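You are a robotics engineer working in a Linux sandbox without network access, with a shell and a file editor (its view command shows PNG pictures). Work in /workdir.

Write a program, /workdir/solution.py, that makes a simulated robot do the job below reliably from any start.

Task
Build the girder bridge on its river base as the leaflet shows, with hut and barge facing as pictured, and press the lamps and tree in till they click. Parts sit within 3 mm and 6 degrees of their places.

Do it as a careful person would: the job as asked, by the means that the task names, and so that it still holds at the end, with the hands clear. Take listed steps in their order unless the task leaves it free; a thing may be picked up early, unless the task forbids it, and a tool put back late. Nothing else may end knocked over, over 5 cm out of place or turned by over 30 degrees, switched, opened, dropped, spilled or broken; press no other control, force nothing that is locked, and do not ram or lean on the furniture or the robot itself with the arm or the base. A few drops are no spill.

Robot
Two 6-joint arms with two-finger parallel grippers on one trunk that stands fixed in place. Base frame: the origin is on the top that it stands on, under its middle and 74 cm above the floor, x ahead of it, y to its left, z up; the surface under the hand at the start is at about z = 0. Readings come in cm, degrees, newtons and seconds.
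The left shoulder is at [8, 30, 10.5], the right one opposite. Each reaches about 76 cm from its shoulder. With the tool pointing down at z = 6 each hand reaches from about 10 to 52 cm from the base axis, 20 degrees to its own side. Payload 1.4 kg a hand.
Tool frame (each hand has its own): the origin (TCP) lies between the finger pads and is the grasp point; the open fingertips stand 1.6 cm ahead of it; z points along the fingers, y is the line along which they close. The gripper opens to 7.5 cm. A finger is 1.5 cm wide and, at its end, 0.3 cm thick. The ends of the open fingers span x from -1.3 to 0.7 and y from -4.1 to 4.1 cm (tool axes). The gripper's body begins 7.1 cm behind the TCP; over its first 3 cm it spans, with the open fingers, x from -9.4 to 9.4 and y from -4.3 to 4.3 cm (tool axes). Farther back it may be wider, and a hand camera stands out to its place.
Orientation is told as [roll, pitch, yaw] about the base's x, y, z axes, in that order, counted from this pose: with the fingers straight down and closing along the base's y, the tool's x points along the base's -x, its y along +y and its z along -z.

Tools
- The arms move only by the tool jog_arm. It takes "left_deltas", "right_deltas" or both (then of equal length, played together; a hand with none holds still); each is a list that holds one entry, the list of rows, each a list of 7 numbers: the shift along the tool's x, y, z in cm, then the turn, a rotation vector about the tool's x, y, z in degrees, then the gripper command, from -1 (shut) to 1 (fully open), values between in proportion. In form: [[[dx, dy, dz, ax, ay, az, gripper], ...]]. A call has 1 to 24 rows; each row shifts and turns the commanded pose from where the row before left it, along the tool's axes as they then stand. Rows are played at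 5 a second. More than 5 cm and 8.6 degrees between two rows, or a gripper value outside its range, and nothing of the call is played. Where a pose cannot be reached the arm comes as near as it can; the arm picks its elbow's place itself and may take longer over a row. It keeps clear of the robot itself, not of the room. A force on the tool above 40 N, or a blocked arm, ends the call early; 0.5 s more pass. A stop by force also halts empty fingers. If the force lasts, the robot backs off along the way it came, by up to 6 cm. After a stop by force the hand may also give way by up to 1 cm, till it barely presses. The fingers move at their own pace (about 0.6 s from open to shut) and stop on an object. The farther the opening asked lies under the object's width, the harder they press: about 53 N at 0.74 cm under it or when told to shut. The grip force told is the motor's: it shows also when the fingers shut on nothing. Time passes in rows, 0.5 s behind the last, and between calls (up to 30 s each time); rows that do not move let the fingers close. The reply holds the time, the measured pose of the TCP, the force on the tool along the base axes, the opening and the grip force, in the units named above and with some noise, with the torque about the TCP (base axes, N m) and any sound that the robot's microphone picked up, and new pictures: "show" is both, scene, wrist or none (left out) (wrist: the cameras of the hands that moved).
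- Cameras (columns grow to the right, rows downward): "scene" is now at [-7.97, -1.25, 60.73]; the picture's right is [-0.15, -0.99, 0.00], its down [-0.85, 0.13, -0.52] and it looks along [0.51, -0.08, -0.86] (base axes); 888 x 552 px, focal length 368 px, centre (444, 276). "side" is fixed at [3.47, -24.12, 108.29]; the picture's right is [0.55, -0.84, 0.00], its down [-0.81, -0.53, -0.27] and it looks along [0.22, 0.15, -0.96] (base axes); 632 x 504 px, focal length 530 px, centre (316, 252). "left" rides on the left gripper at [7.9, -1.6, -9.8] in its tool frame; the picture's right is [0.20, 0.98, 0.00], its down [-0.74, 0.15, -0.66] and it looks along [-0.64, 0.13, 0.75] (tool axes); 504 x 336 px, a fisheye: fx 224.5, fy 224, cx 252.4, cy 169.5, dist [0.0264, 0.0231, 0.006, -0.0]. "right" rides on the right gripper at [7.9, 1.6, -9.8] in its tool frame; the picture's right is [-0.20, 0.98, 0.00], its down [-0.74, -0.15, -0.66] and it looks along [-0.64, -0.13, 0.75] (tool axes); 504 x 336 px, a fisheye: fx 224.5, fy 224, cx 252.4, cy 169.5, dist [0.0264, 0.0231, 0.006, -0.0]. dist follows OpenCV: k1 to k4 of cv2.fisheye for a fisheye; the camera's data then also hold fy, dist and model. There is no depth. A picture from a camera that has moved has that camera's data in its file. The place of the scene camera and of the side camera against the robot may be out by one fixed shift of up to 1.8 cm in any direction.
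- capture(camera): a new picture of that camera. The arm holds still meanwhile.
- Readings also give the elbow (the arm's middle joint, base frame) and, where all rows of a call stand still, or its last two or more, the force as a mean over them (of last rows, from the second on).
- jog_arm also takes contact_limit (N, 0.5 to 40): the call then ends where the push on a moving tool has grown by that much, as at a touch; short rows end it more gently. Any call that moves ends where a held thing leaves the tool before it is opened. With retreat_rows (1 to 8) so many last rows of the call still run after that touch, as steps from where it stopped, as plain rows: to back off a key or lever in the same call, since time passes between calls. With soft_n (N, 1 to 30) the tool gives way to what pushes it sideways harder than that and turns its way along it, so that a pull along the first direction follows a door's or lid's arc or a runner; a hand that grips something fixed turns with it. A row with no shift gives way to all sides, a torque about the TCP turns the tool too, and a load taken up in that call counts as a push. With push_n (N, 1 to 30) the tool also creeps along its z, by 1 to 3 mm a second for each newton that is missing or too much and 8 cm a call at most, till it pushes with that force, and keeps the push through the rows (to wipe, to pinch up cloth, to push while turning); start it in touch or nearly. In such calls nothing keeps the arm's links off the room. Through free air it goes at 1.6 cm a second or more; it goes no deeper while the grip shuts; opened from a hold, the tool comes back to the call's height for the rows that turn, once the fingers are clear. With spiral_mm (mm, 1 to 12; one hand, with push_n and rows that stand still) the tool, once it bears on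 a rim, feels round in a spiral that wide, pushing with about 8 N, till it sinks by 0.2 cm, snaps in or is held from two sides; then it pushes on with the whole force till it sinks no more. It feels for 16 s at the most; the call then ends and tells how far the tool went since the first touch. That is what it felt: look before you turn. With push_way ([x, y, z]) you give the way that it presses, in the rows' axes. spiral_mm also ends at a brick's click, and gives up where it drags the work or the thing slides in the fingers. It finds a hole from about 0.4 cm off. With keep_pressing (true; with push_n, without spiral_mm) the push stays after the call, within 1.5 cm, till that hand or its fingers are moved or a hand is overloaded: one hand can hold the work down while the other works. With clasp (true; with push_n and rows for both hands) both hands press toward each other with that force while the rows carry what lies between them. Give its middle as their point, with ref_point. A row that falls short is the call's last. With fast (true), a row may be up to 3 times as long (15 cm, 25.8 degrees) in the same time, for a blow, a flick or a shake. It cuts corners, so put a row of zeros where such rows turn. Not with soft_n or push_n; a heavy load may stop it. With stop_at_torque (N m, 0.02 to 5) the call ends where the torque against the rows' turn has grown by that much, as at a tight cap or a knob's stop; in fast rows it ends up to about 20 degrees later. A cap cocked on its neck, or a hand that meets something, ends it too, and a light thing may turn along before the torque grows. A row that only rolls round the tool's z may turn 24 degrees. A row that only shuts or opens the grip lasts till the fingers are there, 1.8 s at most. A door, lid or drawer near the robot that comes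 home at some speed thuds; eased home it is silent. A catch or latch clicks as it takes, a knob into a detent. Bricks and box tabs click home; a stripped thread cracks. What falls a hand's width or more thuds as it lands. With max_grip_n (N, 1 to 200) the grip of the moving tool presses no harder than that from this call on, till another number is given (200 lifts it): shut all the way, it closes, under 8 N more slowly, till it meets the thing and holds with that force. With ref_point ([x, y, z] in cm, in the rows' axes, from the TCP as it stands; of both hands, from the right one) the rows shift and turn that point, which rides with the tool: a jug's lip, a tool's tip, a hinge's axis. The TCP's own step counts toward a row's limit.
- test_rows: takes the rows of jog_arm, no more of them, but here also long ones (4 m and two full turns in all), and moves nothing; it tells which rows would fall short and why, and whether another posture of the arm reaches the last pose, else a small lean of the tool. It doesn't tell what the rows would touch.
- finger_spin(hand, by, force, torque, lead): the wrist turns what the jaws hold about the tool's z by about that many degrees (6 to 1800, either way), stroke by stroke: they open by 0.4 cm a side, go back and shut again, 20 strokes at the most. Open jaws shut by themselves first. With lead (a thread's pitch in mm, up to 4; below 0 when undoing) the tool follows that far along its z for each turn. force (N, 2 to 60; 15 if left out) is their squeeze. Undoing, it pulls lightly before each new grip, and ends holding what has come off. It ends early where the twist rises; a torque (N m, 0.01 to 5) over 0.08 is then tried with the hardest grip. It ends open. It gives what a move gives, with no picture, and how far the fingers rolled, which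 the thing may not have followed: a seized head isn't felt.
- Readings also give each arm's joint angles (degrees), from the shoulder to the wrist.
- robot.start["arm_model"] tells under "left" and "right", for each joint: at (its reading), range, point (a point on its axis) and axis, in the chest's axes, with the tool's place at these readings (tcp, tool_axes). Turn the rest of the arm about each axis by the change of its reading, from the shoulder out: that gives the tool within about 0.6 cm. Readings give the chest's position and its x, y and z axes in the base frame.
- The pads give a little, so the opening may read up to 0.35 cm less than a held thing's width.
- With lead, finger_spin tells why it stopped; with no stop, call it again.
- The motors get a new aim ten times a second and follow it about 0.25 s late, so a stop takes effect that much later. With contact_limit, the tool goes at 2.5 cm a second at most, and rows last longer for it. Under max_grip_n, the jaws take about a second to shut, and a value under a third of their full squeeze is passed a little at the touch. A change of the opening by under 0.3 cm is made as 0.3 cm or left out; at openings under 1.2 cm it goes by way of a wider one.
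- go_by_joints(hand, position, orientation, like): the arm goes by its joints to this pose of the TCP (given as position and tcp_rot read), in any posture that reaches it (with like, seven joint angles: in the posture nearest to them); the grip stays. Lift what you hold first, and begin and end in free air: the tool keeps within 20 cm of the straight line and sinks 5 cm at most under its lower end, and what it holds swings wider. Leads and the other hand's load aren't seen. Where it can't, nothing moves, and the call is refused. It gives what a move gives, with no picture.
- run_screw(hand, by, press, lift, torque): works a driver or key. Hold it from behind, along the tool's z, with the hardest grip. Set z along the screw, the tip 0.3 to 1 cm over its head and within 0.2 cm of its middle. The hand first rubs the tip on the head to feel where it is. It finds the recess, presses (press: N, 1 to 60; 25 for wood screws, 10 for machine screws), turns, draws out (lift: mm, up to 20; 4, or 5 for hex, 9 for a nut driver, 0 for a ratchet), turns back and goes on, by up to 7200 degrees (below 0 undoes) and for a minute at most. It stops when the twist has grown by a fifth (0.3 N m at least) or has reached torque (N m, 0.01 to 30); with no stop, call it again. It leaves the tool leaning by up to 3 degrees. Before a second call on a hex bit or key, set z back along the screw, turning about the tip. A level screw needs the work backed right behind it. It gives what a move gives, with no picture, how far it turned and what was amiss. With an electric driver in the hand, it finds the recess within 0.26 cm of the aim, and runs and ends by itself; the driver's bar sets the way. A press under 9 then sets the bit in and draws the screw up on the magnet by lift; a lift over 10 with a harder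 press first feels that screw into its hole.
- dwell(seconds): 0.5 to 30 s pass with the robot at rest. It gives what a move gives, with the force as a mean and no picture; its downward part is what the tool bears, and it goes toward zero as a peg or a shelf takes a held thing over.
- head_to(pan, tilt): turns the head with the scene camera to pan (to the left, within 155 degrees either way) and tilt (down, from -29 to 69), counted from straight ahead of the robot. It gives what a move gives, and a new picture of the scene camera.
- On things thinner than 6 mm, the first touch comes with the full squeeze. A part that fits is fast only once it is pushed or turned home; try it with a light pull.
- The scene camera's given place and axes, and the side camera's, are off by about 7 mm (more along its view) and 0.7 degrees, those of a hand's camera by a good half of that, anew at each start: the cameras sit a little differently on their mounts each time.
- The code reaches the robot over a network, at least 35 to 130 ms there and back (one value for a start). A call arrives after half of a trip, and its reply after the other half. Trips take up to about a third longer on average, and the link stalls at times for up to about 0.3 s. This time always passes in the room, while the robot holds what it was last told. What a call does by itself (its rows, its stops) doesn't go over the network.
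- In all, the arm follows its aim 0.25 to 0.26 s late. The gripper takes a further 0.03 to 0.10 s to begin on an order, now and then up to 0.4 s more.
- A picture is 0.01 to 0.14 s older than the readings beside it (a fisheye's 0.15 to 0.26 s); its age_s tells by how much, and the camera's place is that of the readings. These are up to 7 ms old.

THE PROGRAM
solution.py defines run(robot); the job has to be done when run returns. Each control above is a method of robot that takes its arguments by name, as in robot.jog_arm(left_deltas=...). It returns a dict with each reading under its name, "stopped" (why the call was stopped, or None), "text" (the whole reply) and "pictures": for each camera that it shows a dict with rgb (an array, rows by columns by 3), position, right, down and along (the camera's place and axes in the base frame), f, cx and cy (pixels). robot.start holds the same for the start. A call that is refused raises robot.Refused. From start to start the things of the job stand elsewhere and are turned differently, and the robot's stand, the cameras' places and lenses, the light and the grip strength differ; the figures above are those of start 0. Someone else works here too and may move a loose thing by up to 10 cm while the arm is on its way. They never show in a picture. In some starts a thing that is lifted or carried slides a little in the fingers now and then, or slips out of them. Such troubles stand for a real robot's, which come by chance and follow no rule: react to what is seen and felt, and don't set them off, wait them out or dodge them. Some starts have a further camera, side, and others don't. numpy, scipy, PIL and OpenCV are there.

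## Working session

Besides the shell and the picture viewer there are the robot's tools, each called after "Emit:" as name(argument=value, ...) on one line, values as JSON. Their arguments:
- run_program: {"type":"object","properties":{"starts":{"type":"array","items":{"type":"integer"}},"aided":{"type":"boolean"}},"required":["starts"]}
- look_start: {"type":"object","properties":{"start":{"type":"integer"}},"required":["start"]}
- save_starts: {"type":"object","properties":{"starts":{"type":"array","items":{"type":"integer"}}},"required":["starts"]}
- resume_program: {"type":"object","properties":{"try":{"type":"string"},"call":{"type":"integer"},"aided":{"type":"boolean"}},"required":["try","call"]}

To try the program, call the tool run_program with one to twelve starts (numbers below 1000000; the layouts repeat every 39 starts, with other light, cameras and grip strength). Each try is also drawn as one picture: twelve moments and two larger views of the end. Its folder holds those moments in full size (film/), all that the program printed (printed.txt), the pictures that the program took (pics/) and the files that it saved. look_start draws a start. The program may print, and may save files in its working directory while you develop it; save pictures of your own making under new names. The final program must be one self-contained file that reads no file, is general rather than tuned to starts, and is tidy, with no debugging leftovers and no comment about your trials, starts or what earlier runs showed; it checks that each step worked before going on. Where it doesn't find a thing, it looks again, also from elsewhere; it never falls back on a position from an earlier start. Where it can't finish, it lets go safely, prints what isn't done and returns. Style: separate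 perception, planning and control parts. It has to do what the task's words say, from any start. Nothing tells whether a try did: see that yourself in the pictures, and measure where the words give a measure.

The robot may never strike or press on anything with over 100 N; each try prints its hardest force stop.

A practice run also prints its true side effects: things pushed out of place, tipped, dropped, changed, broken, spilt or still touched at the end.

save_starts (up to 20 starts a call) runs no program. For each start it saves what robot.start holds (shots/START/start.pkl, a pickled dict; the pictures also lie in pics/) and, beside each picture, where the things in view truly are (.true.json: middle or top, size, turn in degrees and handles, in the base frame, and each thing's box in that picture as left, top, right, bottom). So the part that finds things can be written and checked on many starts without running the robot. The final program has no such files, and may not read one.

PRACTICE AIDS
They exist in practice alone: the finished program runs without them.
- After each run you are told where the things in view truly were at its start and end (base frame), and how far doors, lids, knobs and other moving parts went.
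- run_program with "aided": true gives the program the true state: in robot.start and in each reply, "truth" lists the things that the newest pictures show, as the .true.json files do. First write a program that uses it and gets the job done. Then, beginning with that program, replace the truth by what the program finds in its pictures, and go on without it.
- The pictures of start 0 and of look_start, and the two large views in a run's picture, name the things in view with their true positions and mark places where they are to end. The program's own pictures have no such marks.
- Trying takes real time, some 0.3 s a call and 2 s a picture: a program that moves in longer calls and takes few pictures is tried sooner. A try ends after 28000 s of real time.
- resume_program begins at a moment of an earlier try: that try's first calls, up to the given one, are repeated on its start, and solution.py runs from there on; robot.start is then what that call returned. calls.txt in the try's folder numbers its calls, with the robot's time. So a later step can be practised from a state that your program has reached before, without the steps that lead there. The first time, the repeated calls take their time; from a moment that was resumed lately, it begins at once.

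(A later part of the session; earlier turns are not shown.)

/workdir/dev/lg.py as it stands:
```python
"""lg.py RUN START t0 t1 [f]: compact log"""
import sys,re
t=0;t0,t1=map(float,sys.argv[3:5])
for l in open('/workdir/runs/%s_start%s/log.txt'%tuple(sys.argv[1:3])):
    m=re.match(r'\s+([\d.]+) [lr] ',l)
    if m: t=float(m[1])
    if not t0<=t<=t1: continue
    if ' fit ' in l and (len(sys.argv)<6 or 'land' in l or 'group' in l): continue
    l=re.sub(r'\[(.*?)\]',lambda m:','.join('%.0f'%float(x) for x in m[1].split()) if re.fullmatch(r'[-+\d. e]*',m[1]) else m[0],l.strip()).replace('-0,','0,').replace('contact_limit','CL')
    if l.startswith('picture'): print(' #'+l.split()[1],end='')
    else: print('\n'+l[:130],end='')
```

```bash
cd /workdir; grep -nE "PLAN|SETBACK|FOUND|APPRAISE|AUDIT" runs/020_start273/log.txt | cut -c1-150 | head -120; grep -c . runs/020_start273/log.txt
```

```text
51:  FOUND straight girder [-16.3  35.2   2.4] t1 q0.76
52:  FOUND bowed girder [-12.5  35.2   3. ] t1 q0.69
53:  FOUND straight girder [-8.6 35.2  2.4] t1 q0.66
54:  FOUND straight girder [-4.8 35.2  2.4] t1 q0.67
55:  FOUND bowed girder [-1.1 35.2  3. ] t1 q0.62
56:  FOUND straight girder [ 2.7 35.2  2.4] t1 q0.63
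57:  FOUND deck [-14.9   1.3   1.6] t0 q0.66
58:  FOUND footing [ -8.  -29.6   2.2] t0 q0.74
59:  FOUND footing [-11.5 -37.9   2.2] t1 q0.67
60:  FOUND abutment [-21.2 -15.9   5.2] t6 q0.28
61:  FOUND barge [-23.8  30.2   1.5] t1 q0.56
62:  FOUND pier [  9.4 -38.9   3.8] t1 q0.73
63:  FOUND tree [ 8.1 47.   4.2] t0 q0.79
64:  FOUND abutment [  5.7 -27.6   5.2] t0 q0.58
65:  FOUND hut [15.8 37.2  2.1] t0 q0.52
66:  FOUND footing [-25.5 -16.6   1.5] t89 q0.42
67:  FOUND lamp [-16.3  25.3   5.4] t1 q0.72
68:  FOUND deck [-30.1  15.4   0.7] t1 q0.71
73:  APPRAISE 1 tre -> tree [ 8.  47.1  4.3] t0 trust 0.83 lead 2.71
78:  APPRAISE 1 bow -> bowed girder [-12.5  35.3   3.1] t1 trust 0.79 lead 1.70
79:  APPRAISE 1 str -> straight girder [-16.3  35.3   2.5] t2 trust 0.72 lead 1.59
80:  APPRAISE 1 str -> straight girder [-8.7 35.3  2.5] t2 trust 0.77 lead 1.84
81:  APPRAISE 1 str -> straight girder [-4.9 35.2  2.4] t2 trust 0.80 lead 1.63
82:  APPRAISE 1 bow -> bowed girder [-1.  35.2  3. ] t1 trust 0.84 lead 2.13
83:  APPRAISE 1 bar -> barge [-23.9  30.3   1.6] t1 trust 0.73 lead 2.67
84:  APPRAISE 1 str -> straight girder [ 2.8 35.2  2.4] t1 trust 0.84 lead 1.82
90:  APPRAISE 1 foo -> footing [-11.7 -38.    2.2] t0 trust 0.66 lead 1.59
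91:  APPRAISE 1 foo -> footing [ -8.  -29.7   2.1] t1 trust 0.71 lead 1.59
97:  APPRAISE 1 pie -> pier [  9.2 -39.2   3.9] t1 trust 0.69 lead 2.95
103:  APPRAISE 1 dec -> deck [-30.   15.5   0.6] t2 trust 0.66 lead 2.12
104:  APPRAISE 1 lam -> lamp [-15.9  25.5   4.7] t2 trust 0.62 lead 1.88
110:  APPRAISE 1 abu -> abutment [-20.2 -16.    5.4] t8 trust 0.35 lead 1.15
111:  APPRAISE 1 foo -> deck [-25.6 -18.1   1.1] t9 trust 0.40 lead 2.49
112:  APPRAISE 1 dec -> deck [-14.8   1.3   1.6] t0 trust 0.63 lead 1.74
118:  APPRAISE 1 abu -> abutment [  5.7 -27.6   5.2] t0 trust 0.63 lead 2.47
124:  APPRAISE 1 hut -> hut [15.9 37.3  2.1] t1 trust 0.62 lead 1.69
129:  APPRAISE 2 dec -> deck [-22.2 -18.2   1.5] t7 trust 0.67 lead 1.66
136:  APPRAISE 2 abu -> pier [-16.8 -12.5   4. ] t20 trust 0.06 lead 3.92
143:  FOUND abutment [-24.6 -41.7   4.6] t8 q0.48
144:  FOUND lamp [-26.6 -19.3   0.7] t93 q0.29
148:  APPRAISE 1 abu -> abutment [-24.5 -41.8   4.7] t10 trust 0.61 lead 1.52
153:  APPRAISE 1 lam -> lamp [-28.1 -16.    0.6] t91 trust 0.27 lead 1.19
160:  FOUND lamp [-10.8  25.6   4.7] t0 q0.64
161:  FOUND pier [-30.5 -16.7   2.9] t2 q0.34
166:  APPRAISE 1 lam -> lamp [-11.   25.4   4.6] t0 trust 0.75 lead 1.98
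172:  APPRAISE 1 pie -> pier [-30.2 -16.9   3. ] t5 trust 0.28 lead 1.09
255:  FOUND pier [-13.3 -23.7   3.9] t1 q0.59
259:  APPRAISE 1 pie -> pier [-13.8 -23.5   3.9] t1 trust 0.09 lead 1.60
268:  FOUND pier [ 2.4 -0.2  5.6] t3 q0.29
269:  FOUND pier [-31.9 -16.5   3. ] t3 q0.36
273:  APPRAISE 1 pie -> pier [-30.2 -16.    2.9] t8 trust 0.27 lead 1.31
277:  APPRAISE 1 pie -> pier [-2.   1.1  5.4] t162 trust 0.34 lead 1.08
281:  APPRAISE 2 pie -> pier [-2.   0.5  5.4] t162 trust 0.22 lead 1.23
299:  FOUND pier [-3.3 -6.   5.7] t6 q0.37
304:  APPRAISE 1 pie -> pier [-3.7 -6.   5.6] t7 trust 0.00 lead 0.00
309:PLAN left footing footing [-11.7 -38.    2.2] t0 1.6 r(t10 w3.0) r(t10 w3.0) t=608
430:  FOUND pier [-32.6 -15.9   3.1] t3 q0.61
431:  FOUND pier [ -5.4 -20.5   4.9] t79 q0.30
436:  APPRAISE 1 pie -> pier [-32.6 -15.9   3.4] t3 trust 0.44 lead 1.16
440:  APPRAISE 2 pie -> pier [-32.4 -16.    3.4] t3 trust 0.53 lead 1.51
445:  APPRAISE 3 pie -> pier [-28.2 -15.6   2.3] t82 trust 0.20 lead 1.62
450:  APPRAISE 1 pie -> pier [ -6.1 -20.1   4.8] t84 trust 0.09 lead 0.56
476:  FOUND pier [-31.3 -16.8   2.9] t7 q0.34
481:  APPRAISE 1 pie -> pier [-30.1 -16.5   3. ] t3 trust 0.23 lead 1.54
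500:  FOUND pier [ -3.7 -14.9   5.7] t7 q0.30
504:  APPRAISE 1 pie -> pier [ -3.8 -14.5   5.7] t8 trust 0.10 lead 1.32
537:  FOUND pier [ 7.5 39.3  3.9] t3 q0.47
542:  APPRAISE 1 pie -> pier [ 8.1 39.4  4. ] t1 trust 0.08 lead 0.51
547:PLAN right footing footing [ -8.  -29.7   2.1] t1 1.1 r(t1 w5.6) r(t0 w5.6) t=1023
660:  FOUND pier [ 0.  38.1  4. ] t88 q0.38
664:  APPRAISE 1 pie -> pier [-2.  42.2  3.5] t92 trust 0.18 lead 1.29
684:  FOUND pier [-33.9  47.3   2.9] t6 q0.33
688:  APPRAISE 1 pie -> pier [-34.   48.1   2.8] t2 trust 0.13 lead 1.75
734:  FOUND pier [-9.  21.7  3.9] t7 q0.34
738:  APPRAISE 1 pie -> pier [-9.3 21.4  3.9] t14 trust 0.13 lead 2.10
746:  FOUND pier [ -9.5 -26.5   3.8] t1 q0.30
750:  APPRAISE 1 pie -> pier [ -8.9 -26.8   3.9] t1 trust 0.09 lead 0.63
758:PLAN left abutment abutment [-24.5 -41.8   4.7] t10 3.7 r(t38 w4.4) r(t40 w4.4) t=1392
880:  FOUND pier [-3.6 38.3  4. ] t87 q0.41
885:  APPRAISE 1 pie -> pier [-0.  38.4  4. ] t80 trust 0.28 lead 1.36
944:  FOUND pier [  0.3 -30.3   3.3] t86 q0.41
948:  APPRAISE 1 pie -> pier [ -0.1 -27.6   2.1] t84 trust 0.15 lead 3.78
965:PLAN right abutment abutment [  5.7 -27.6   5.2] t0 0.5 r(t10 w4.4) r(t10 w4.4) t=1768
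1152:  FOUND pier [-31.4 -16.5   2.8] t1 q0.39
1153:  FOUND pier [-24.7  27.2   2.9] t5 q0.38
1158:  APPRAISE 1 pie -> pier [-30.1 -15.9   3. ] t4 trust 0.26 lead 1.33
1164:  APPRAISE 1 pie -> pier [-24.6  27.8   2.9] t3 trust 0.10 lead 0.51
1170:  FOUND pier [-10.6  -6.8   4. ] t6 q0.42
1171:  FOUND pier [-31.2 -16.8   2.9] t6 q0.32
1176:  APPRAISE 1 pie -> pier [-10.9  -6.8   4. ] t4 trust 0.05 lead 0.06
1180:  APPRAISE 1 pie -> pier [-29.9 -15.9   2.9] t1 trust 0.27 lead 1.13
1202:  FOUND pier [ -6.  -45.5   2.9] t3 q0.36
1206:  APPRAISE 1 pie -> pier [ -6.2 -46.    2.9] t4 trust 0.06 lead 0.17
1216:  FOUND pier [-2.5 -3.   5.1] t85 q0.33
1220:  APPRAISE 1 pie -> pier [ 2.5 -1.2  4.1] t87 trust 0.12 lead 3.76
1225:  FOUND pier [-18.9   7.9   3.8] t4 q0.31
1230:  APPRAISE 1 pie -> pier [-19.    7.9   3.8] t4 trust 0.00 lead 0.00
1239:  FOUND pier [-2.9  5.6  5.7] t5 q0.53
1243:  APPRAISE 1 pie -> pier [-5.8  4.1  5.5] t4 trust 0.28 lead 1.07
1251:PLAN left pier pier [  9.2 -39.2   3.9] t1 1.5 r(t20 w2.8) r(t20 w2.8) t=2150
1345:  FOUND pier [-44.9 -28.4   2.9] t7 q0.33
1350:  APPRAISE 1 pie -> pier [-45.1 -28.5   2.9] t8 trust 0.03 lead 0.01
1375:  FOUND pier [-0.5 -2.5  5.5] t158 q0.25
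1380:  APPRAISE 1 pie -> pier [ 4.5 -2.5  3.9] t83 trust 0.28 lead 1.07
1415:  FOUND pier [-23.1  -4.    2.9] t2 q0.38
1420:  APPRAISE 1 pie -> pier [-19.5  -5.9   2.1] t82 trust 0.13 lead 1.32
1429:  FOUND pier [-15.6 -12.8   3.9] t1 q0.47
1433:  APPRAISE 1 pie -> pier [-15.3 -12.6   3.8] t2 trust 0.00 lead 0.00
1437:  FOUND pier [ 4.5 -8.4  5. ] t84 q0.42
1443:  APPRAISE 1 pie -> pier [ 3.8 -8.   5. ] t89 trust 0.16 lead 4.42
1448:  FOUND pier [-21.4  23.3   3.9] t6 q0.38
1452:  APPRAISE 1 pie -> pier [-20.5  26.8   3.2] t81 trust 0.20 lead 5.94
1457:  FOUND pier [-11.8 -51.6   2.9] t0 q0.38
1461:  APPRAISE 1 pie -> pier [-11.7 -51.2   2.9] t3 trust 0.00 lead 0.00
1492:  SETBACK the part is not to be found
1493:  SETBACK cap
1494:  SETBACK cap
1496
```

```bash
cd /workdir; cat src/i_survey.py
```

```text
class Surveyor:
    """Finds the kit and its parts with the cameras of head and hands."""

    CLOSE = 34

    def __init__(self, rig):
        self.rig, self.world, self.pan, self.clutter = rig, rig.world, 0.0, []

    def get_bearings(self):
        """Finds the river base, and shows it to each hand from three sides, from which the arm's errors are learned."""
        rig, world = self.rig, self.world
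        for arm in world.arms:
            rig.unfold(arm)
        pan = rig.reply["head pan, tilt"][0]
        if not any(rig.gaze(pan + more, tilt) for tilt in (57, 45) for more in (0, 25, -25, 50, -50)):
            raise Setback("the river base is not to be seen")
        self.pan = 0.7 * math.atan2(*inverse(world.stand)[1::-1, 3]) / DEG
        for arm in world.arms:
            target, eyes = np.array([-3, np.clip((arm.stand @ arm.foot)[1, 3], -8, 8), 3]), []
            while len(arm.sightings) < 3 and len(eyes) < 7:
                view = self.look_at(target, unlike=eyes, arms=[arm], nearest=24)
                eyes.append(view.eye if view else target)

    def look_at(self, target, without=(), unlike=(), arms=None, nearest=19):
        """A view of a point from whichever hand gets a good one most easily; None if neither does."""
        rig, world, options = self.rig, self.world, []
        for arm in arms or world.arms:
            views = itertools.islice(plan_views(world, arm, target, nearest, without, unlike), 0, 9, 4)
            idle = joint_distance(arm.joints, arm.parked) < 3
            options += [(cost + 0.5 * idle, arm, joints) for cost, joints in views]
        for _, arm, joints in sorted(options, key=lambda option: option[0]):
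            try:
                rig.make_way(arm)
                rig.travel(arm, joints, WIDEST)
                return rig.look(arm)
            except Setback:
                continue
        return None

    def look_on(self, arm, part, seat):
        """Brings a free hand to where it sees from the front how a part goes into its seat. Gives its view or None."""
        centre = apply(seat.pose, seat.kind.shape.centre)
        return self.look_at(centre, [part], not_frontal(centre), [arm], nearest=17)

    def update(self):
        """Sees whether the loose parts are still where they were, and finds those that are not."""
        if self.world.loose():
            audit(self.world, self.rig.gaze(self.pan))
        self.take_stock()

    def inspect(self, part, seat, view=None):
        """A view that shows a part in its seat: the given one, or a close one from one of three sides; else None.

        The hut is looked at from the front, as it looks the same either way round from above and from its gables.
        """
        centre = apply(seat.pose, seat.kind.shape.centre)
        eyes = not_frontal(centre) if seat.kind is HUT else []
        for number in range(4):
            if number:
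                view = self.look_at(centre, [part], eyes, nearest=17)
            if view and is_seated(self.world, part, seat, view):
                return view
            eyes += [view.eye] if view else []
        return None

    def review(self, seats):
        """Vacates those of the seats in which their parts are no longer seen. Tells whether all are filled."""
        world, view = self.world, None
        for part in filter(None, map(world.seated, seats)):
            still_good = view and distance(view.eye, part.centre) < 27 and visible_share(world, part, view) > 0.6
            view = self.inspect(part, part.seat, view if still_good else None)
            if not view:
                world.vacate(part.seat)
        return all(map(world.seated, seats))

    def take_stock(self):
        """Looks until all parts are sure, or all places have been seen."""
        world, search, hint = self.world, None, None
        while world.missing():
            doubtful = sorted(world.doubtful(), key=lambda part: (part.kind in world.missing()) + part.clarity)
            if doubtful:
                hint = doubtful[-1].centre if hint is None and not world.wary else hint
                self.examine(doubtful[-1])
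                continue
            search = search or self.search(hint)
            if not next(search, False):
                break
        world.parts, world.wary = [part for part in world.parts if part.sure], False

    def examine(self, part):
        """Looks closely at a doubtful part, and settles what it and others near it are, if the view allows that."""
        world = self.world
        view = self.look_at(part.centre, [part], [seen.eye for seen in part.views])
        if view is None:
            world.parts.remove(part)
            return
        for other in sorted(world.doubtful(), key=lambda other: distance(other.centre, view.eye)):
            if other is part or (not other.views and distance(other.centre, view.eye) < self.CLOSE
                                 and visible_share(world, other, view) > 0.8):
                trust, lead = appraise(world, other, view)
                looks = min(len(other.views), 4) - 1
                if trust > (0.59, 0.53, 0.49, 0.45)[looks] and lead > (1.2, 1.1, 1.05, 1)[looks]:
                    other.sure, other.slack = True, 0.3
                elif trust < (0.33, 0.39, 0.43, 1)[looks] and other is part:
                    world.parts.remove(part)
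                    self.clutter.append(part.centre)

    def search(self, hint):
        """Adds doubtful parts from one picture after another: from the head, then of the ground that is least known."""
        rig, world = self.rig, self.world
        rig.make_way(None)
        world.wary = True
        places = lattice(np.arange(TABLE.low[0] + 2, TABLE.high[0] - 2, 2.5),
                         np.arange(CABLES_Y - 8, TABLE.high[1], 2.5), [1.2])
        places[:, 2] += ground_height(*places.T[:2])
        room = Space(world.obstacles([*world.arms, World.LOW_AIR])).room_at(places, 1)
        reach = np.min([distance(places, (arm.stand @ arm.foot)[:3, 3]) for arm in world.arms], axis=0)
        places = places[(room > 0.9) & (reach < 66) & (apply(inverse(world.stand), places)[:, 0] > -4)]
        unseen = np.ones(len(places)) if hint is None else 1 + 20 * np.exp(-(distance(places, hint) / 14) ** 2)
        neighbours = np.exp(-(distance(places[:, None], places) / 7) ** 2)
        for number, pan in enumerate([0, None, 6, None, 30, -30] + [None] * 23):
            if pan is not None:
                rig.make_way(None)
                view, farthest, left = rig.gaze(self.pan + pan), 200, 0.8 if number else 0.1
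            else:
                best = np.argmax(unseen * (neighbours @ unseen))
                unseen *= 1 - 0.8 * neighbours[best] ** 4
                view, farthest, left = self.look_at(places[best], nearest=27), 42, 0.03
            if view:
                ranges = distance(places, view.eye)
                clear = cast(world.bodies(), view.eye, unit(places - view.eye))[0] * ranges < 1
                unseen[clear & (ranges < farthest) & view.covers(view.project(places), 25)] *= left
                discover(world, view, farthest, () if view.fisheye else self.clutter)
                yield True
```

```bash
cd /workdir; cat dev/xstuck.py; ls runs | grep 019; for d in runs/019_*; do echo == $d; tail -n 12 $d/printed.txt | cut -c1-170; done | head -90
```

```text
def run(robot):
    np.set_printoptions(precision=2,suppress=True,linewidth=200,legacy='1.25')
    b=Builder(robot);rig,w=b.rig,b.world;b.surveyor.get_bearings();rig.make_way(None)
    def add(k,c,yaw):
        P=w.stand@shift(*c)@turn(2,yaw*DEG)@shift(*-k.shape.centre);p=Part(k,P);p.sure=True;w.parts.append(p);return p
    T=[t for t in robot.start['truth'] if t['name']=='brick pier' and t['centre'][0]<12][0];print(T)
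    add(DECK,(19.8,-23.1,1.4),-178);add(DECK,(11.9,10.5,.7),0);add(ABUTMENT,(17.7,-46.6,4.8),0)
    p=add(PIER,T['centre'],T['yaw']);p.pose[:2,3]=(-32.5,-15.9);p.slack=.3;w.wary=False
    for _ in range(4):
        st=b.fresh_grip(p)
        try: b.handler.take(p,st,lifting=False);break
        except Setback as e: print('setback',e);p.slack=.3
    a=st.arm;t0=a.tool;print(a.hand,st.width,a.tool)
    def rep(n,pic=True):
        tr=robot.capture(camera='side').get('truth',[]) if pic else []
        print(n,'t',rig.reply['time_s'],'d',(a.tool-t0)[:3,3]*10,'rot',untwist(a.tool@inverse(t0))[3:]/DEG,'F',rig.force(a).round(),'M',rig.reply[a.hand+'_moment'],a.gap,[(t['centre'],t['yaw'],t['tilt']) for t in tr if t['name']=='brick pier' and t['centre'][0]<25],rig.reply['stopped'])
    rep('held')
    try:
        for way in ((0,0,1),(0,1,0.3),(1,0,0.3)):
            rig.play(a,still=20,push_n=22,push_way=(unit(way)@a.tool[:3,:3]).tolist(),keep_pressing=True);rep(way,False)
            for _ in range(3): rig.read(robot.dwell(seconds=15));rep(' dwell',False)
            rig.ease(a);rep('eased')
            if distance(a.tool[:3,3],t0[:3,3])>2: return
        for ax,deg in ((2,5),(2,-10),(2,5),(0,-5),(0,10),(0,-5)):
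            c=apply(a.tool,FINGERTIP);rig.slide(a,shift(*c)@turn(ax,deg*DEG)@shift(*-c)@a.tool,still=8);rep((ax,deg))
    except Setback as e: print('setback',e)
    rig.grip(a,st.gap);rep('open')
019_start0
== runs/019_start0
(1, 0, 0.3) t 189.7 d [1.22 0.17 2.31] rot [-6.96  1.89  1.05] F [-12.  -3. -19.] M [-0.27, -0.04, 0.12] 2.69 [] stopped in row 4 (right hand): the force on the tool pass
 dwell t 205.3 d [1.31 0.06 2.2 ] rot [-6.94  1.8   1.05] F [-1.  0. -6.] M [-0.1, -0.02, 0.04] 2.69 [] None
 dwell t 221.0 d [1.31 0.06 2.3 ] rot [-6.94  1.8   1.05] F [-2. -0. -5.] M [-0.06, 0.0, -0.08] 2.69 [] None
 dwell t 236.6 d [1.3  0.06 2.29] rot [-6.92  1.7   0.94] F [-2. -1. -5.] M [0.35, 0.05, -0.08] 2.69 [] None
eased t 236.6 d [1.3  0.06 2.29] rot [-6.92  1.7   0.94] F [-2. -1. -5.] M [0.35, 0.05, -0.08] 2.69 [([9.5, -20.9, 3.3], -76.0, 4)] None
(2, 5) t 239.4 d [0.19 0.62 1.84] rot [-7.76  0.97  3.21] F [ 1. -4. -3.] M [0.47, 0.16, -0.64] 2.72 [([9.5, -20.9, 3.3], -76.0, 4)] None
(2, -10) t 242.4 d [ 1.86 -0.39  2.37] rot [-6.09  1.97 -0.81] F [-3.  2. -4.] M [0.11, 0.05, 0.52] 2.69 [([9.5, -20.9, 3.3], -76.0, 4)] None
(2, 5) t 245.2 d [1.22 0.47 2.4 ] rot [-7.06  1.88  0.67] F [-2. -5. -5.] M [0.45, 0.08, -0.24] 2.69 [([9.5, -20.9, 3.3], -76.0, 4)] None
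(0, -5) t 247.9 d [1.36 1.06 2.5 ] rot [-11.72   2.03   1.46] F [-1. -5. -5.] M [0.55, 0.18, -0.16] 2.72 [([9.5, -20.9, 3.3], -76.0, 4)] None
(0, 10) t 250.9 d [ 1.38 -0.48  2.47] rot [-2.51  1.1   0.13] F [-1.  4. -2.] M [-0.12, -0.03, -0.08] 2.69 [([9.5, -20.9, 3.3], -76.0, 4)] None
(0, -5) t 253.7 d [1.11 0.67 2.82] rot [-6.66  1.32  1.69] F [-0. -5. -3.] M [0.24, 0.13, -0.16] 2.69 [([9.5, -20.9, 3.3], -76.0, 4)] None
open t 255.1 d [2.2  0.48 2.74] rot [-6.91  1.17  1.45] F [-1. -2. -2.] M [0.02, 0.04, 0.01] 4.19 [([9.5, -20.9, 3.3], -76.0, 4)] None
```

```bash
cd /workdir/dev; python lg.py 020 296 1288 1400 | cut -c1-230
```

```text
1289.2 l 5 miss 1,0,-1 F -1,0,-1 gap 3.08 #230
SEATED barge #231
PLAN hut hut 12,38,1 t86 12.6 l(t34 w3.4) l(t33 w3.4) l(t32 w3.7) l(t55 w3.7) t=1291
1295.4 l 14 fast miss 1,1,1 F 1,-1,2 gap 3.08
1301.6 l 23 fast miss -1,-5,-0 F -2,-2,-0 gap 3.08
1302.8 l 0 miss  F -1,-1,-0 gap 4.79 #232
1305.0 l 5 miss -2,-1,1 F 0,0,1 gap 4.79 #233
1306.6 l 2 miss 2,0,1 F -3,-3,4 gap 4.79
1307.8 l 1 miss 0,-2,-1 F -1,-1,-0 gap 4.79
1309.0 l 1 miss 0,1,1 F -4,-4,-1 gap 4.79
1310.2 l 0 miss  F -2,-1,-0 gap 3.31
1313.4 l 11 CL miss 0,0,-3 F 1,1,-1 gap 3.31 #234
SETBACK the hut has slid in the fingers
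1315.0 l 0 miss  F 4,2,0 gap 3.31 #235
PLAN hut hut 13,38,5 t104 16.2 held l*(t90 w3.5) r*(t92 w3.7) r(t20 w3.7) l(t30 w3.7) l(t30 w3.7) t=1315
1323.8 l 21 fast miss -2,-1,0 F 2,2,2 gap 3.31
1332.5 l 36 fast miss -2,2,-3 F 1,0,1 gap 3.31 #236
1334.1 r 0 miss  F 0,2,-2 gap 5.7
1342.5 r 34 fast miss 2,1,-1 F 1,-1,1 gap 5.7 #237
1345.7 r 10 miss -1,0,-0 F 0,-2,-1 gap 5.7 #238
1347.1 r 1 miss 0,1,2 F 1,-2,-2 gap 5.7
1348.3 r 1 miss 1,0,2 F 0,1,1 gap 5.7
1349.5 r 1 miss 0,0,-1 F 0,1,0 gap 5.7
1355.3 r 0 miss  F 0,1,-1 gap 3.84
1361.1 l 0 miss  F 1,0,-0 gap 3.8
1363.1 l 8 miss -27,-26,-10 F 1,2,1 gap 3.95 NOTE stopped in row 8 (left hand): the force on the tool passed its limit at 50 N (th
1364.9 l 32 fast miss 103,-667,-4 F 1,1,2 gap 4.07 NOTE stopped in row 6 (left hand): the force on the tool passed its limit at 52
SETBACK stopped in row 6 (left hand): the force on the tool passed its limit at 52 N (the readings are from after the stop) (hand 
1365.9 r 0 miss  F 1,0,0 gap 3.61 #239
PLAN hut hut -23,-19,30 t89 9.2 held r(t43 w3.8) l(t30 w3.7) l(t30 w3.7) t=1366
1373.6 l 25 fast miss -1,0,1 F 0,1,2 gap 5.47
1377.2 l 13 fast miss -2,-1,1 F 0,-3,-3 gap 5.47
1384.2 r 27 fast miss 2,0,1 F 0,0,0 gap 3.61 #240
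1386.2 r 5 miss 0,-1,1 F 0,-3,0 gap 3.61
1388.2 r 5 miss 0,3,3 F 0,-1,3 gap 3.61
1389.4 r 0 miss  F 1,1,0 gap 5.21
1391.2 r 4 miss 1,0,0 F 1,2,-0 gap 5.21 #241
1393.1 r 5 fast miss 1,0,-0 F -2,-2,-3 gap 5.21
```

```bash
cd /workdir; cat src/j_hand.py
```

```text
class Insertion:
    """Lines a load up over its socket and lowers it home. If it lands on the rim, it is lifted to try a bit aside.

    The hand that holds a girder sees it edge on, so the other hand comes to witness how it goes into its deck.
    A girder is tried rather inside of its slot than outside, where it could miss the deck.
    """

    AROUND = np.array([(0, 0), (0, 0), (0.16, 0.16), (-0.16, -0.16), (0.16, -0.16), (-0.16, 0.16)])
    ALONG = np.array([(0.03, 0), (0.08, 0), (-0.03, 0), (0.03, 0.11), (0.03, -0.11), (0.15, 0), (0.03, 0.26),
                      (0.03, -0.26)])

    def __init__(self, surveyor, arm, wanted, seat):
        self.surveyor, self.rig, self.arm, self.backdrop = surveyor, surveyor.rig, arm, None
        self.witness = next(other for other in surveyor.world.arms if other is not arm)
        self.part, self.kind, self.wanted, self.seat, self.target = arm.load, arm.load.kind, wanted, seat, wanted

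    def perform(self):
        """Gives the arm whose camera has the best view of the result."""
        girder, inward = self.kind in GIRDERS, np.sign(BRIDGE_X - self.wanted[0, 3])
        lower = self.slip_in if girder else self.press_in if self.kind.round else self.push_in
        if girder and self.seat:
            self.backdrop = self.surveyor.look_on(self.witness, self.part, self.seat)
        self.rig.clicked = False
        for aside in self.ALONG * (inward, 1) if girder else self.AROUND:
            self.line_up(aside, self.kind.lift - 0.8, 0.085 if girder else 0.11)
            if lower(aside):
                self.rig.ease(self.arm)
                return self.witness if self.backdrop else self.arm
            self.rig.lift(self.arm, shift(z=self.kind.lift - 0.4) @ self.arm.tool)
        raise Setback(f"the {self.kind.name} does not go in")

    def tool_at(self, aside, height):
        return shift(*aside, height) @ self.target @ inverse(self.arm.hold)

    def measure(self, aside=(0, 0), bent=True):
        """Finds load and socket in the same pictures, and gives their misfit."""
        world, view = self.rig.world, self.rig.look(self.arm, bent)
        if not refit_held(world, self.arm, view) and not bent:
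            raise Setback(f"the {self.kind.name} is not clearly seen in the hand")
        offset = seat_offset(world, self.seat, self.wanted, view)
        if self.backdrop:
            view = self.rig.look(self.witness)
            other_offset = seat_offset(world, self.seat, self.wanted, view)
            view.backdrop = self.backdrop
            refit_witnessed(world, self.arm, view, other_offset @ inverse(offset))
        target = offset @ self.wanted
        self.target = self.kind.nearest_twin(target, self.part.pose) if self.kind.round else target
        return misfit(self.kind, self.part.pose, shift(*aside) @ self.target)

    def line_up(self, aside, height, tolerance):
        """Each correction comes down from above, so that the joints' friction acts as it will in lowering."""
        for _ in range(6):
            self.rig.slide(self.arm, self.tool_at(aside, height + 0.7), self.tool_at(aside, height), pace=0.35)
            if np.linalg.norm(self.rig.force(self.arm)) > 12:
                raise Setback("the hand has met something")
            beside, lowest, _ = self.measure(aside, bent=False)
            if beside < tolerance and lowest > self.kind.depth:
                break

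    def slip_in(self, aside):
        """Lowers a girder with hardly any push, as that might tip the deck. Tells whether it has gone in."""
        tool = self.tool_at(aside, 0.3)
        for low_enough in (0.66, 0.3):
            self.rig.slide(self.arm, tool, pace=0.2)
            beside, *heights = self.measure(aside)
            if beside > 0.4 or np.mean(heights) > low_enough or max(heights) > low_enough + 0.2:
                return False
            tool = shift(z=-max(np.mean(heights), 0.05)) @ self.arm.tool
        return True

    def push_in(self, aside):
        """Lowers a loosely fitting part until it is home or the push grows. Tells whether it has gone in."""
        for share, depth, near, low in ((1, 0.1, 0.25, 0.12), (0, 0.12, 0.4, 0.28), (0, 0.25, 0.4, 0.28)):
            self.rig.slide(self.arm, self.tool_at(share * aside, -depth), pace=0.25)
            push = self.rig.force(self.arm)[2]
            beside, lowest, highest = self.measure()
            if lowest > 0.5 or push > 14:
                break
            if (beside < near and highest < low) or (push > 7 and beside < 0.25 and highest < 0.45):
                return True
        return False

    def press_in(self, aside):
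        """Sets a pin into its hole, and presses it if it is held low and from above. Tells whether it is in."""
        def is_in():
            beside, lowest, _ = self.measure()
            return beside < 0.5 and lowest + 0.015 * self.rig.force(self.arm)[2] < 0.8 * PIN

        self.rig.slide(self.arm, self.tool_at(aside, -0.15), pace=0.25)
        if not (self.rig.clicked or is_in()):
            return False
        if self.arm.tool[2, 2] < -0.8 and self.arm.tool[2, 3] - self.target[2, 3] < 4.8:
            self.rig.press(self.arm)
        else:
            self.rig.slide(self.arm, self.tool_at((0, 0), -0.15), pace=0.25)
        return self.rig.clicked or is_in()


class Handler:
    """Takes parts up and puts them down, and checks each move in the picture of the hand's camera."""

    def __init__(self, surveyor):
        self.surveyor, self.rig, self.world = surveyor, surveyor.rig, surveyor.world

    def take(self, part, stance, giving=None, lifting=True):
        """Grips a part and lifts it, or, with the stance of a giving arm, takes it over in the air."""
        rig, arm = self.rig, stance.arm
        if not giving:
            rig.make_way(arm)
        rig.travel(arm, arm.joints_for(shift(*stance.away) @ stance.tool), stance.gap)
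        above = arm.tool
        try:
            self.close_on(part, stance)
            if lifting and not giving:
                rig.lift(arm, headroom(self.world, arm, shift(z=part.kind.lift) @ arm.tool))
        except Setback:
            arm.load = None
            if not giving:
                part.pose = stance.rest
                part.question()
            rig.grip(arm, stance.gap)
            rig.slide(arm, above)
            raise
        if giving:
            self.let_go(giving)
            rig.park(giving.arm)
        refit_held(self.world, arm, rig.look(arm))

    def close_on(self, part, stance):
        rig, arm = self.rig, stance.arm

        def measured_tool(slide, spin):
            if not refit_resting(self.world, part, rig.look(arm), slide, spin) and not stance.in_air:
                raise Setback(f"the {part.kind.name} is not where it was")
            return part.kind.nearest_twin(part.pose, stance.rest) @ stance.reach

        tool = measured_tool(0.45, 5)
        rig.reach(arm, shift(*0.8 * stance.away) @ tool, tool, tolerance=0.3)
        tool = measured_tool(0.2, 2)
        rig.reach(arm, tool, tolerance=0.17)
        rig.grip(arm, 0)
        if not -0.58 < arm.gap - stance.width < 0.3:
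            raise Setback(f"the fingers have not closed well on the {part.kind.name}")
        miss = untwist(inverse(tool) @ arm.tool) * ALONG_PADS
        arm.load, part.clarity = part, 0.62
        arm.hold = arm.firm_hold = inverse(stance.grasp @ twist(miss))

    def carry(self, stance, rise):
        """Brings the load to where it is to be left, or so far above. Gives the pose in which it is to be left."""
        rig, arm = self.rig, stance.arm
        wanted = stance.tool @ inverse(stance.grasp)

        def require_planned_grasp():
            slid = stance.grasp @ arm.hold
            tip = apply(stance.grasp, FINGERTIP)
            if (distance(apply(slid, tip), tip) > 0.55 or angle_between(slid, np.eye(4)) > 8 * DEG
                    or not hand_fits(self.world, arm, wanted @ inverse(arm.hold))):
                raise Setback(f"the {arm.load.kind.name} has slid in the fingers")

        require_planned_grasp()
        rig.make_way(arm)
        tool = shift(z=rise) @ wanted @ inverse(arm.hold)
        rig.travel(arm, arm.joints_for(headroom(self.world, arm, tool) if rise else tool))
        if not refit_held(self.world, arm, rig.look(arm)) and not stance.in_air:
            raise Setback(f"the {arm.load.kind.name} is not clearly seen in the hand")
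        require_planned_grasp()
        return wanted

    def put(self, stance, seat=None):
        """Leaves the load on the ground, in a slot or in its seat, and gives a view of it."""
        rig, arm = self.rig, stance.arm
        part, onlooker = arm.load, arm
        wanted = self.carry(stance, part.kind.lift)
        above = arm.tool
        try:
            if seat or part.kind in GIRDERS:
                onlooker = Insertion(self.surveyor, arm, wanted, seat).perform()
            else:
                tool = wanted @ inverse(arm.hold)
                rig.slide(arm, shift(z=0.8) @ tool, still=0)
                rig.slide(arm, shift(z=-0.15) @ tool, pace=0.25)
        except Setback:
            if arm.gap > 0.12:
                rig.lift(arm, above)
            raise
        self.leave(stance)
        view = rig.look(onlooker)
        rig.make_way(arm)
        return view

    def press_home(self, part, stance):
        """Presses anew a part that stands in its hole. It is not drawn out, as the river base might come along."""
        self.take(part, stance, lifting=False)
        self.rig.press(stance.arm)
        self.leave(stance)

    def leave(self, stance):
        stance.arm.load.pose, stance.arm.load.clarity = stance.rest, 0.0
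        self.let_go(stance)

    def let_go(self, stance):
        stance.arm.load = None
        self.rig.grip(stance.arm, stance.gap)
        self.rig.slide(stance.arm, shift(*stance.away) @ stance.arm.tool, pace=0.7)

    def release(self, arm):
        """Lowers the load by feel on to free ground, however it lies in the fingers, and lets it go."""
        rig, part, tools = self.rig, arm.load, plan_release(self.world, arm)
        if tools is None:
            raise Setback(f"there is no room to put the {part.kind.name} down")
        rig.make_way(arm)
        rig.travel(arm, arm.joints_for(tools[0]))
        rig.slide(arm, tools[1], pace=0.3, contact_limit=9)
        arm.load, part.pose = None, part.kind.settled(part.pose)
        part.question()
        rig.grip(arm, WIDEST)
        rig.slide(arm, tools[0])
```

```bash
cd /workdir/dev; python rl.py 20_296:233p,234p,236p,237p,238p,239p; grep -nE " (1355.3|1361.1|1363.1|1364.9) " ../runs/020_start296/log.txt | cut -c1-700; grep -nE "13(49|55|61|63|64)\.[0-9]" ../runs/020_start296/calls.txt | cut -c1-300; python lg.py 020 296 1303 1352 f | cut -c1-160 | grep -vE "land|miss"
```

```text
1910:   1355.3 r 0 miss  F [ 0.  1. -1.] gap 3.84
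1911:   1361.1 l 0 miss  F [ 1.  0. -0.] gap 3.8
1912:   1363.1 l 8 miss [-26.94 -26.46 -10.  ] F [1. 2. 1.] gap 3.95 NOTE stopped in row 8 (left hand): the force on the tool passed its limit at 50 N (the readings are from after the stop) (hand on the other arm); the commanded pose is now the measured one
1913:   1364.9 l 32 fast miss [ 102.59 -667.09   -3.68] F [1. 1. 2.] gap 4.07 NOTE stopped in row 6 (left hand): the force on the tool passed its limit at 52 N (the readings are from after the stop) (hand on the other arm); the commanded pose is now the measured one
663:663 1349.5 s jog_arm
664:664 1355.3 s jog_arm
665:665 1361.1 s jog_arm
666:666 1363.1 s jog_arm
667:667 1364.9 s jog_arm

fit hut q0.35 n253/0.37 -2,1,1,5,3,-0
fit hut q0.35 n253/0.37 -2,1,1,5,3,-0
fit hut q0.28 n212/0.27 0,0,0,0,0,-0
fit hut q0.38 n210/0.40 -1,0,0,-1,1,0
fit hut q0.39 n210/0.40 -1,0,0,-1,1,0
fit hut q0.39 n210/0.40 -1,0,0,-1,1,0
fit hut q0.40 n207/0.42 -1,0,1,-1,0,0
fit hut q0.40 n207/0.41 -1,0,1,-1,0,0
fit hut q0.47 n195/0.47 -1,-2,1,-21,1,0
fit hut q0.55 n180/0.55 0,1,8,-20,0,1
fit hut q0.55 n192/0.55 0,1,7,-21,0,1
fit hut q0.38 n205/0.38 -1,-2,1,-5,0,0
fit hut q0.55 n192/0.55 0,1,7,-21,0,1
SETBACK the hut has slid in the fingers
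fit hut q0.55 n188/0.55 0,0,0,0,0,-0
fit hut q0.56 n188/0.56 0,0,0,0,0,-0
PLAN hut hut 13,38,5 t104 16.2 held l*(t90 w3.5) r*(t92 w3.7) r(t20 w3.7) l(t30 w3.7) l(t30 w3.7) t=1315
fit hut q0.46 n158/0.46 0,0,0,0,0,-0
fit hut q0.40 n80/0.40 0,0,0,0,0,-0
fit hut q0.42 n135/0.46 0,0,0,-1,0,-0
fit hut q0.44 n137/0.48 0,0,0,-1,0,-0
fit hut q0.41 n80/0.41 0,0,1,0,0,-0
fit hut q0.42 n79/0.42 0,0,1,1,0,-0
fit hut q0.43 n89/0.47 -1,2,-5,16,0,1
fit hut q0.43 n89/0.47 -1,2,-5,16,0,1
fit hut q0.48 n123/0.52 -1,0,-2,0,0,-1
fit hut q0.48 n123/0.52 -1,0,-2,0,0,-1
```

View /workdir/v/a.png

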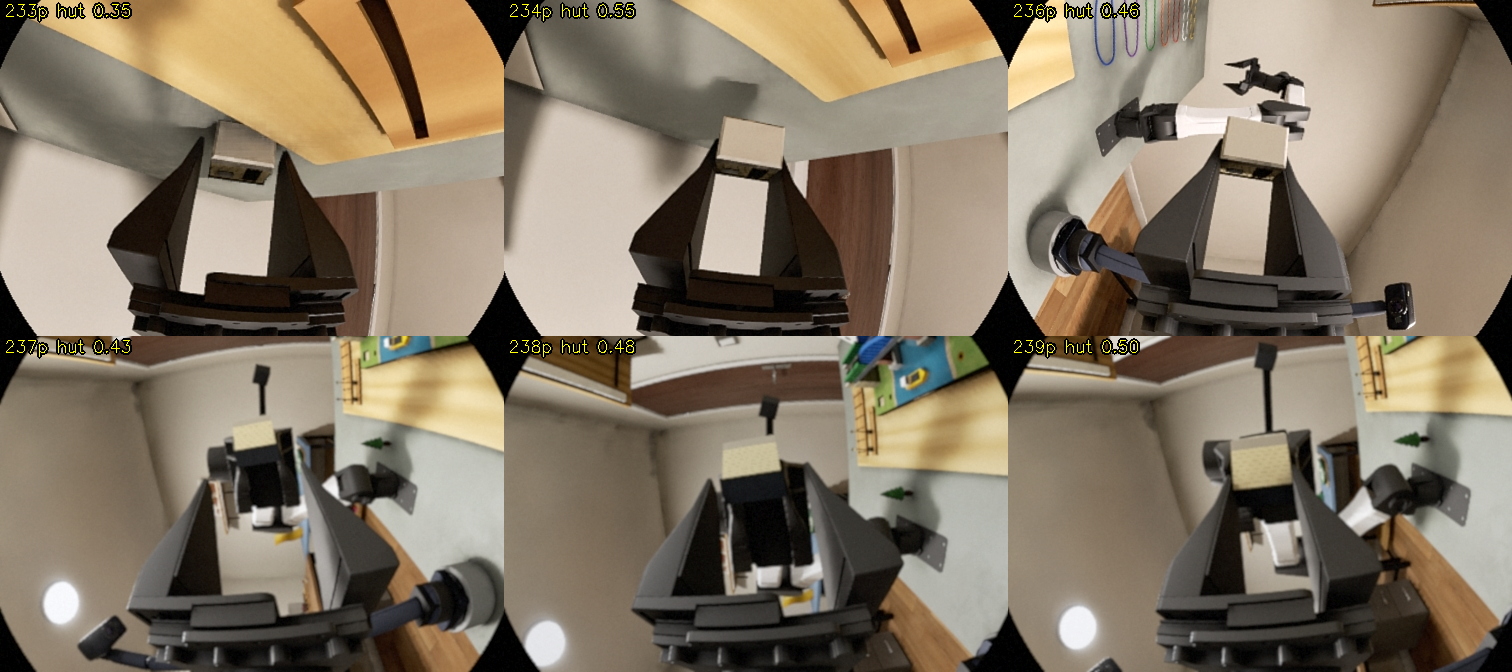

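```bash
cd /workdir; cat src/h_rig.py
```

```text
# ======================================================================================================
# Control
# ======================================================================================================

class Setback(Exception):
    """A step has not gone as planned, so the builder has to look and plan again."""


def told_tool(reply, hand):
    roll, pitch, yaw = np.array(reply[f"{hand}_tcp_rot"]) * DEG
    return shift(*reply[f"{hand}_position"]) @ turn(2, yaw) @ turn(1, pitch) @ turn(0, roll) @ turn(1, math.pi)


def within_reach(arm, joints):
    if arm.leeway(joints).min() < -12 * DEG:
        raise Setback("a pose is out of reach")
    return arm.feasible(joints)


class Rig:
    """Moves the robot, and keeps the world's arms in step with its readings."""

    GIVE = np.array([0.045, 0.045, 0.028])  # cm by which a command is shifted to take off a newton

    def __init__(self, robot):
        self.robot = robot
        self.world = World([Arm(hand, inverse(told_tool(robot.start, hand)) @ View(robot.start["pictures"][hand]).pose)
                            for hand in HANDS])
        self.openings, self.clicked = dict.fromkeys(self.world.arms, WIDEST), False
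        self.read(robot.start)

    def read(self, reply):
        self.reply = self.listen(reply)
        for arm in self.world.arms:
            arm.joints, arm.gap = arm.told_joints(told_tool(reply, arm.hand)), reply[f"{arm.hand}_finger_gap"]
            if arm.load:
                arm.load.pose = arm.tool @ arm.hold

    def listen(self, reply):
        for sound in re.findall("snap|click|pop", " ".join(re.findall("heard:.*", reply.get("text", "")))):
            self.clicked = sound != "pop"
        return reply

    def force(self, arm):
        """The force on the tool, in the kit's axes."""
        force = self.reply.get(f"{arm.hand}_mean force", self.reply[f"{arm.hand}_ft_force"])
        return arm.stand[:3, :3] @ force

    def play(self, arm, joints=(), still=0, **options):
        """Passes through the joint angles, one row each, and rests for some rows. Tells why it stopped, if it did."""
        poses = arm.told_tool(np.vstack([arm.joints, *joints]))
        steps = [untwist(step) for step in inverse(poses[:-1]) @ poses[1:]] + [np.zeros(6)] * still
        rows = [[*step[:3].tolist(), *(step[3:] / DEG).tolist(), 2 * float(self.openings[arm]) / WIDEST - 1]
                for step in steps]
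        for start in range(0, len(rows), 24):
            try:
                self.read(self.robot.jog_arm(**{f"{arm.hand}_deltas": [rows[start:start + 24]]}, **options))
            except self.robot.Refused as refusal:
                raise Setback(str(refusal)) from refusal
            if arm.load and arm.gap < 0.12:
                raise Setback(f"the {arm.load.kind.name} has left the fingers")
            trouble = self.reply["stopped"] or ("out of reach" if "out of reach" in self.reply["text"] else None)
            if trouble:
                return trouble
        return None

    def grip(self, arm, opening):
        if abs(opening - self.openings[arm]) > 0.05:
            self.openings[arm] = opening
            self.play(arm, still=2)

    def slide(self, arm, *tools, pace=1.0, still=2, **options):
        """Takes the tool through some poses on straight lines, at so many cm a row."""
        poses = [arm.tool]
        for tool in tools:
            start, step = poses[-1], untwist(inverse(poses[-1]) @ tool)
            rows = math.ceil(max(np.linalg.norm(step[:3]) / pace, np.linalg.norm(step[3:]) / (4 * DEG), 1))
            poses += [start @ twist(step * row / rows) for row in range(1, rows + 1)]
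        joints = arm.joints_for(np.array(poses))
        joints = joints[1:] + arm.joints - joints[0]
        return self.play(arm, within_reach(arm, joints), still, **options)

    def reach(self, arm, *tools, tolerance):
        """Slides, and makes up for what the soft joints have left of the way, unless a fingertip touches down."""
        for way in (tools, tools[-1:], tools[-1:]):
            if distance(arm.tool[:3, 3], tools[-1][:3, 3]) < tolerance:
                return
            if stopped := self.slide(arm, *way, pace=0.8):
                raise Setback(stopped)
            if np.linalg.norm(self.force(arm)) > 14:
                self.ease(arm)
                if distance(arm.tool[:3, 3], tools[-1][:3, 3]) > 0.4:
                    raise Setback("the hand has met something")
                return

    def lift(self, arm, tool):
        if self.slide(arm, shift(z=1) @ arm.tool, tool, pace=0.5, contact_limit=15):
            raise Setback(f"the {arm.load.kind.name} does not come up")

    def press(self, arm):
        """Presses the load down harder and harder, until it clicks or the push goes astray, and eases off again."""
        for newtons in (15, 22, 29):
            self.play(arm, still=10, push_n=newtons, push_way=(-arm.tool[2, :3]).tolist())
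            if self.clicked or np.linalg.norm(self.force(arm)[:2]) > 9:
                break
        self.ease(arm, UP)

    def ease(self, arm, axes=1):
        """Takes back what push there is on the tool, along all axes or only some."""
        for _ in range(9):
            force = axes * self.force(arm)
            if np.linalg.norm(force) > 6.5:
                self.slide(arm, shift(*self.GIVE * force) @ arm.tool, pace=0.25, still=3)

    def travel(self, arm, goal, opening=None):
        """Takes the arm to some joint angles on a free way. An empty hand arrives with the given opening."""
        if opening and opening < arm.gap and not arm.load:
            self.grip(arm, opening)
        path = Way(self.world, arm, within_reach(arm, goal)).shortest(5 if arm.load else 1)
        if path is None:
            raise Setback("there is no free way")
        self.follow(arm, path)
        if opening and not arm.load:
            self.grip(arm, opening)

    def follow(self, arm, path):
        for number, joints in enumerate(path, 1):
            poses = arm.told_tool(np.linspace(arm.joints, joints, 12))
            effort = max(joint_distance(arm.joints, joints) / 6, angle_between(poses[1:], poses[:-1]).max() / DEG)
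            rows = int((1.7 if arm.load else 1) * (effort + 2 * effort ** 0.5) + 1)
            shares = (1 - np.cos(np.linspace(0, math.pi, rows + 1)[1:, None])) / 2
            stopped = self.play(arm, arm.joints + shares * (joints - arm.joints), 2 * (number == len(path)), fast=True)
            if stopped:
                raise Setback(stopped)

    def unfold(self, arm):
        """Draws the hand up and in, and parks the arm. That needs no knowledge of the room."""
        self.follow(arm, [np.array([arm.joints[0], *TUCKED[0], 0]), arm.parked])

    def park(self, arm):
        if joint_distance(arm.joints, arm.parked) > 3:
            self.travel(arm, arm.parked)

    def make_way(self, arm):
        for other in self.world.arms:
            if other is not arm and not other.load:
                self.park(other)

    def gaze(self, pan, tilt=57):
        self.read(self.robot.head_to(pan=float(pan), tilt=tilt))
        return scene_view(self.world, self.reply["pictures"]["scene"])

    def look(self, arm, bent=False):
        reply = self.listen(self.robot.capture(camera=arm.hand))
        return wrist_view(self.world, arm, reply["pictures"][arm.hand], bent)
```

```bash
cd /workdir; grep -nE "^def |^class |    def " src/g_plan.py; grep -n "in_air" src/*.py | cut -c1-170
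```

```text
11:def finger_skin(side):
19:class Probe:
24:    def __init__(self, groups):
31:    def _split(self, points):
39:def arm_probe(load=None, links=True):
50:def hand_corners(load=None):
56:class Space:
59:    def __init__(self, obstacles):
69:    def room_at(self, points, enough):
72:    def clearance(self, probe, frames, enough):
96:def arm_room(space, frames, load=None, enough=TRANSIT_ROOM):
106:def joint_distance(first, second):
111:def cheapest_route(costs, goals):
120:class Way:
128:    def __init__(self, world, arm, goal):
132:    def shortest(self, searches):
138:    def _search(self):
149:    def _room(self, joints):
152:    def _free_share(self, start, end):
162:    def _aim(self, tree, attempt):
177:    def _grow(self, tree, aim):
186:    def _shorten(self, route):
195:def hand_fits(world, arm, tool):
202:def headroom(world, arm, tool):
211:def not_frontal(point):
216:def plan_views(world, arm, target, nearest, without=(), unlike=()):
245:def hand_frames(arm, tools, gaps):
252:def grasps_of(kind):
270:class Stop:
276:    def __init__(self, kind, pose, cost=0.0, spare=1.4, skew=False):
287:    def tools(self, variants, grasps):
291:class Stance:
298:    def __init__(self, arm, rest, tool, grasp, width, gap, away, in_air=False):
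303:def posture_costs(arm, tools):
313:class Transfer:
323:    def __init__(self, world, part, goals, detours=(), skew=False, handovers=False, shunned=()):
343:    def _estimate(self, stop, arm, shunned):
354:    def _estimate_passes(self):
362:    def _solve(self):
396:    def _examine_stop(self, stop, further_costs):
414:    def _ways_back(self, arm, tools, gaps, rests, wanted):
428:    def _room(self, arm, tools, gaps, ways, shares, part_poses=None):
440:    def _crowding_costs(self, side, grasp, twins, costs):
453:    def _examine_pass(self, left, right, twin):
482:    def _arms_apart(self, stances):
491:def free_places(world, part, count):
511:def stopovers(world, part, spots=8):
519:def in_the_way(world, seat):
526:def plan_transfer(world, seat, parts, shunned):
541:def plan_setting_aside(world, part, shunned, away_from=()):
549:def plan_grip(world, part, shunned):
555:def plan_release(world, arm):
566:def plan_clearing(world, places, keep, shunned):
src/g_plan.py:298:    def __init__(self, arm, rest, tool, grasp, width, gap, away, in_air=False):
src/g_plan.py:300:        self.width, self.gap, self.away, self.in_air = width, gap, away, in_air
src/j_hand.py:133:            if not refit_resting(self.world, part, rig.look(arm), slide, spin) and not stance.in_air:
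src/j_hand.py:164:        if not refit_held(self.world, arm, rig.look(arm)) and not stance.in_air:
src/k_build.py:102:                elif stance.in_air:
```

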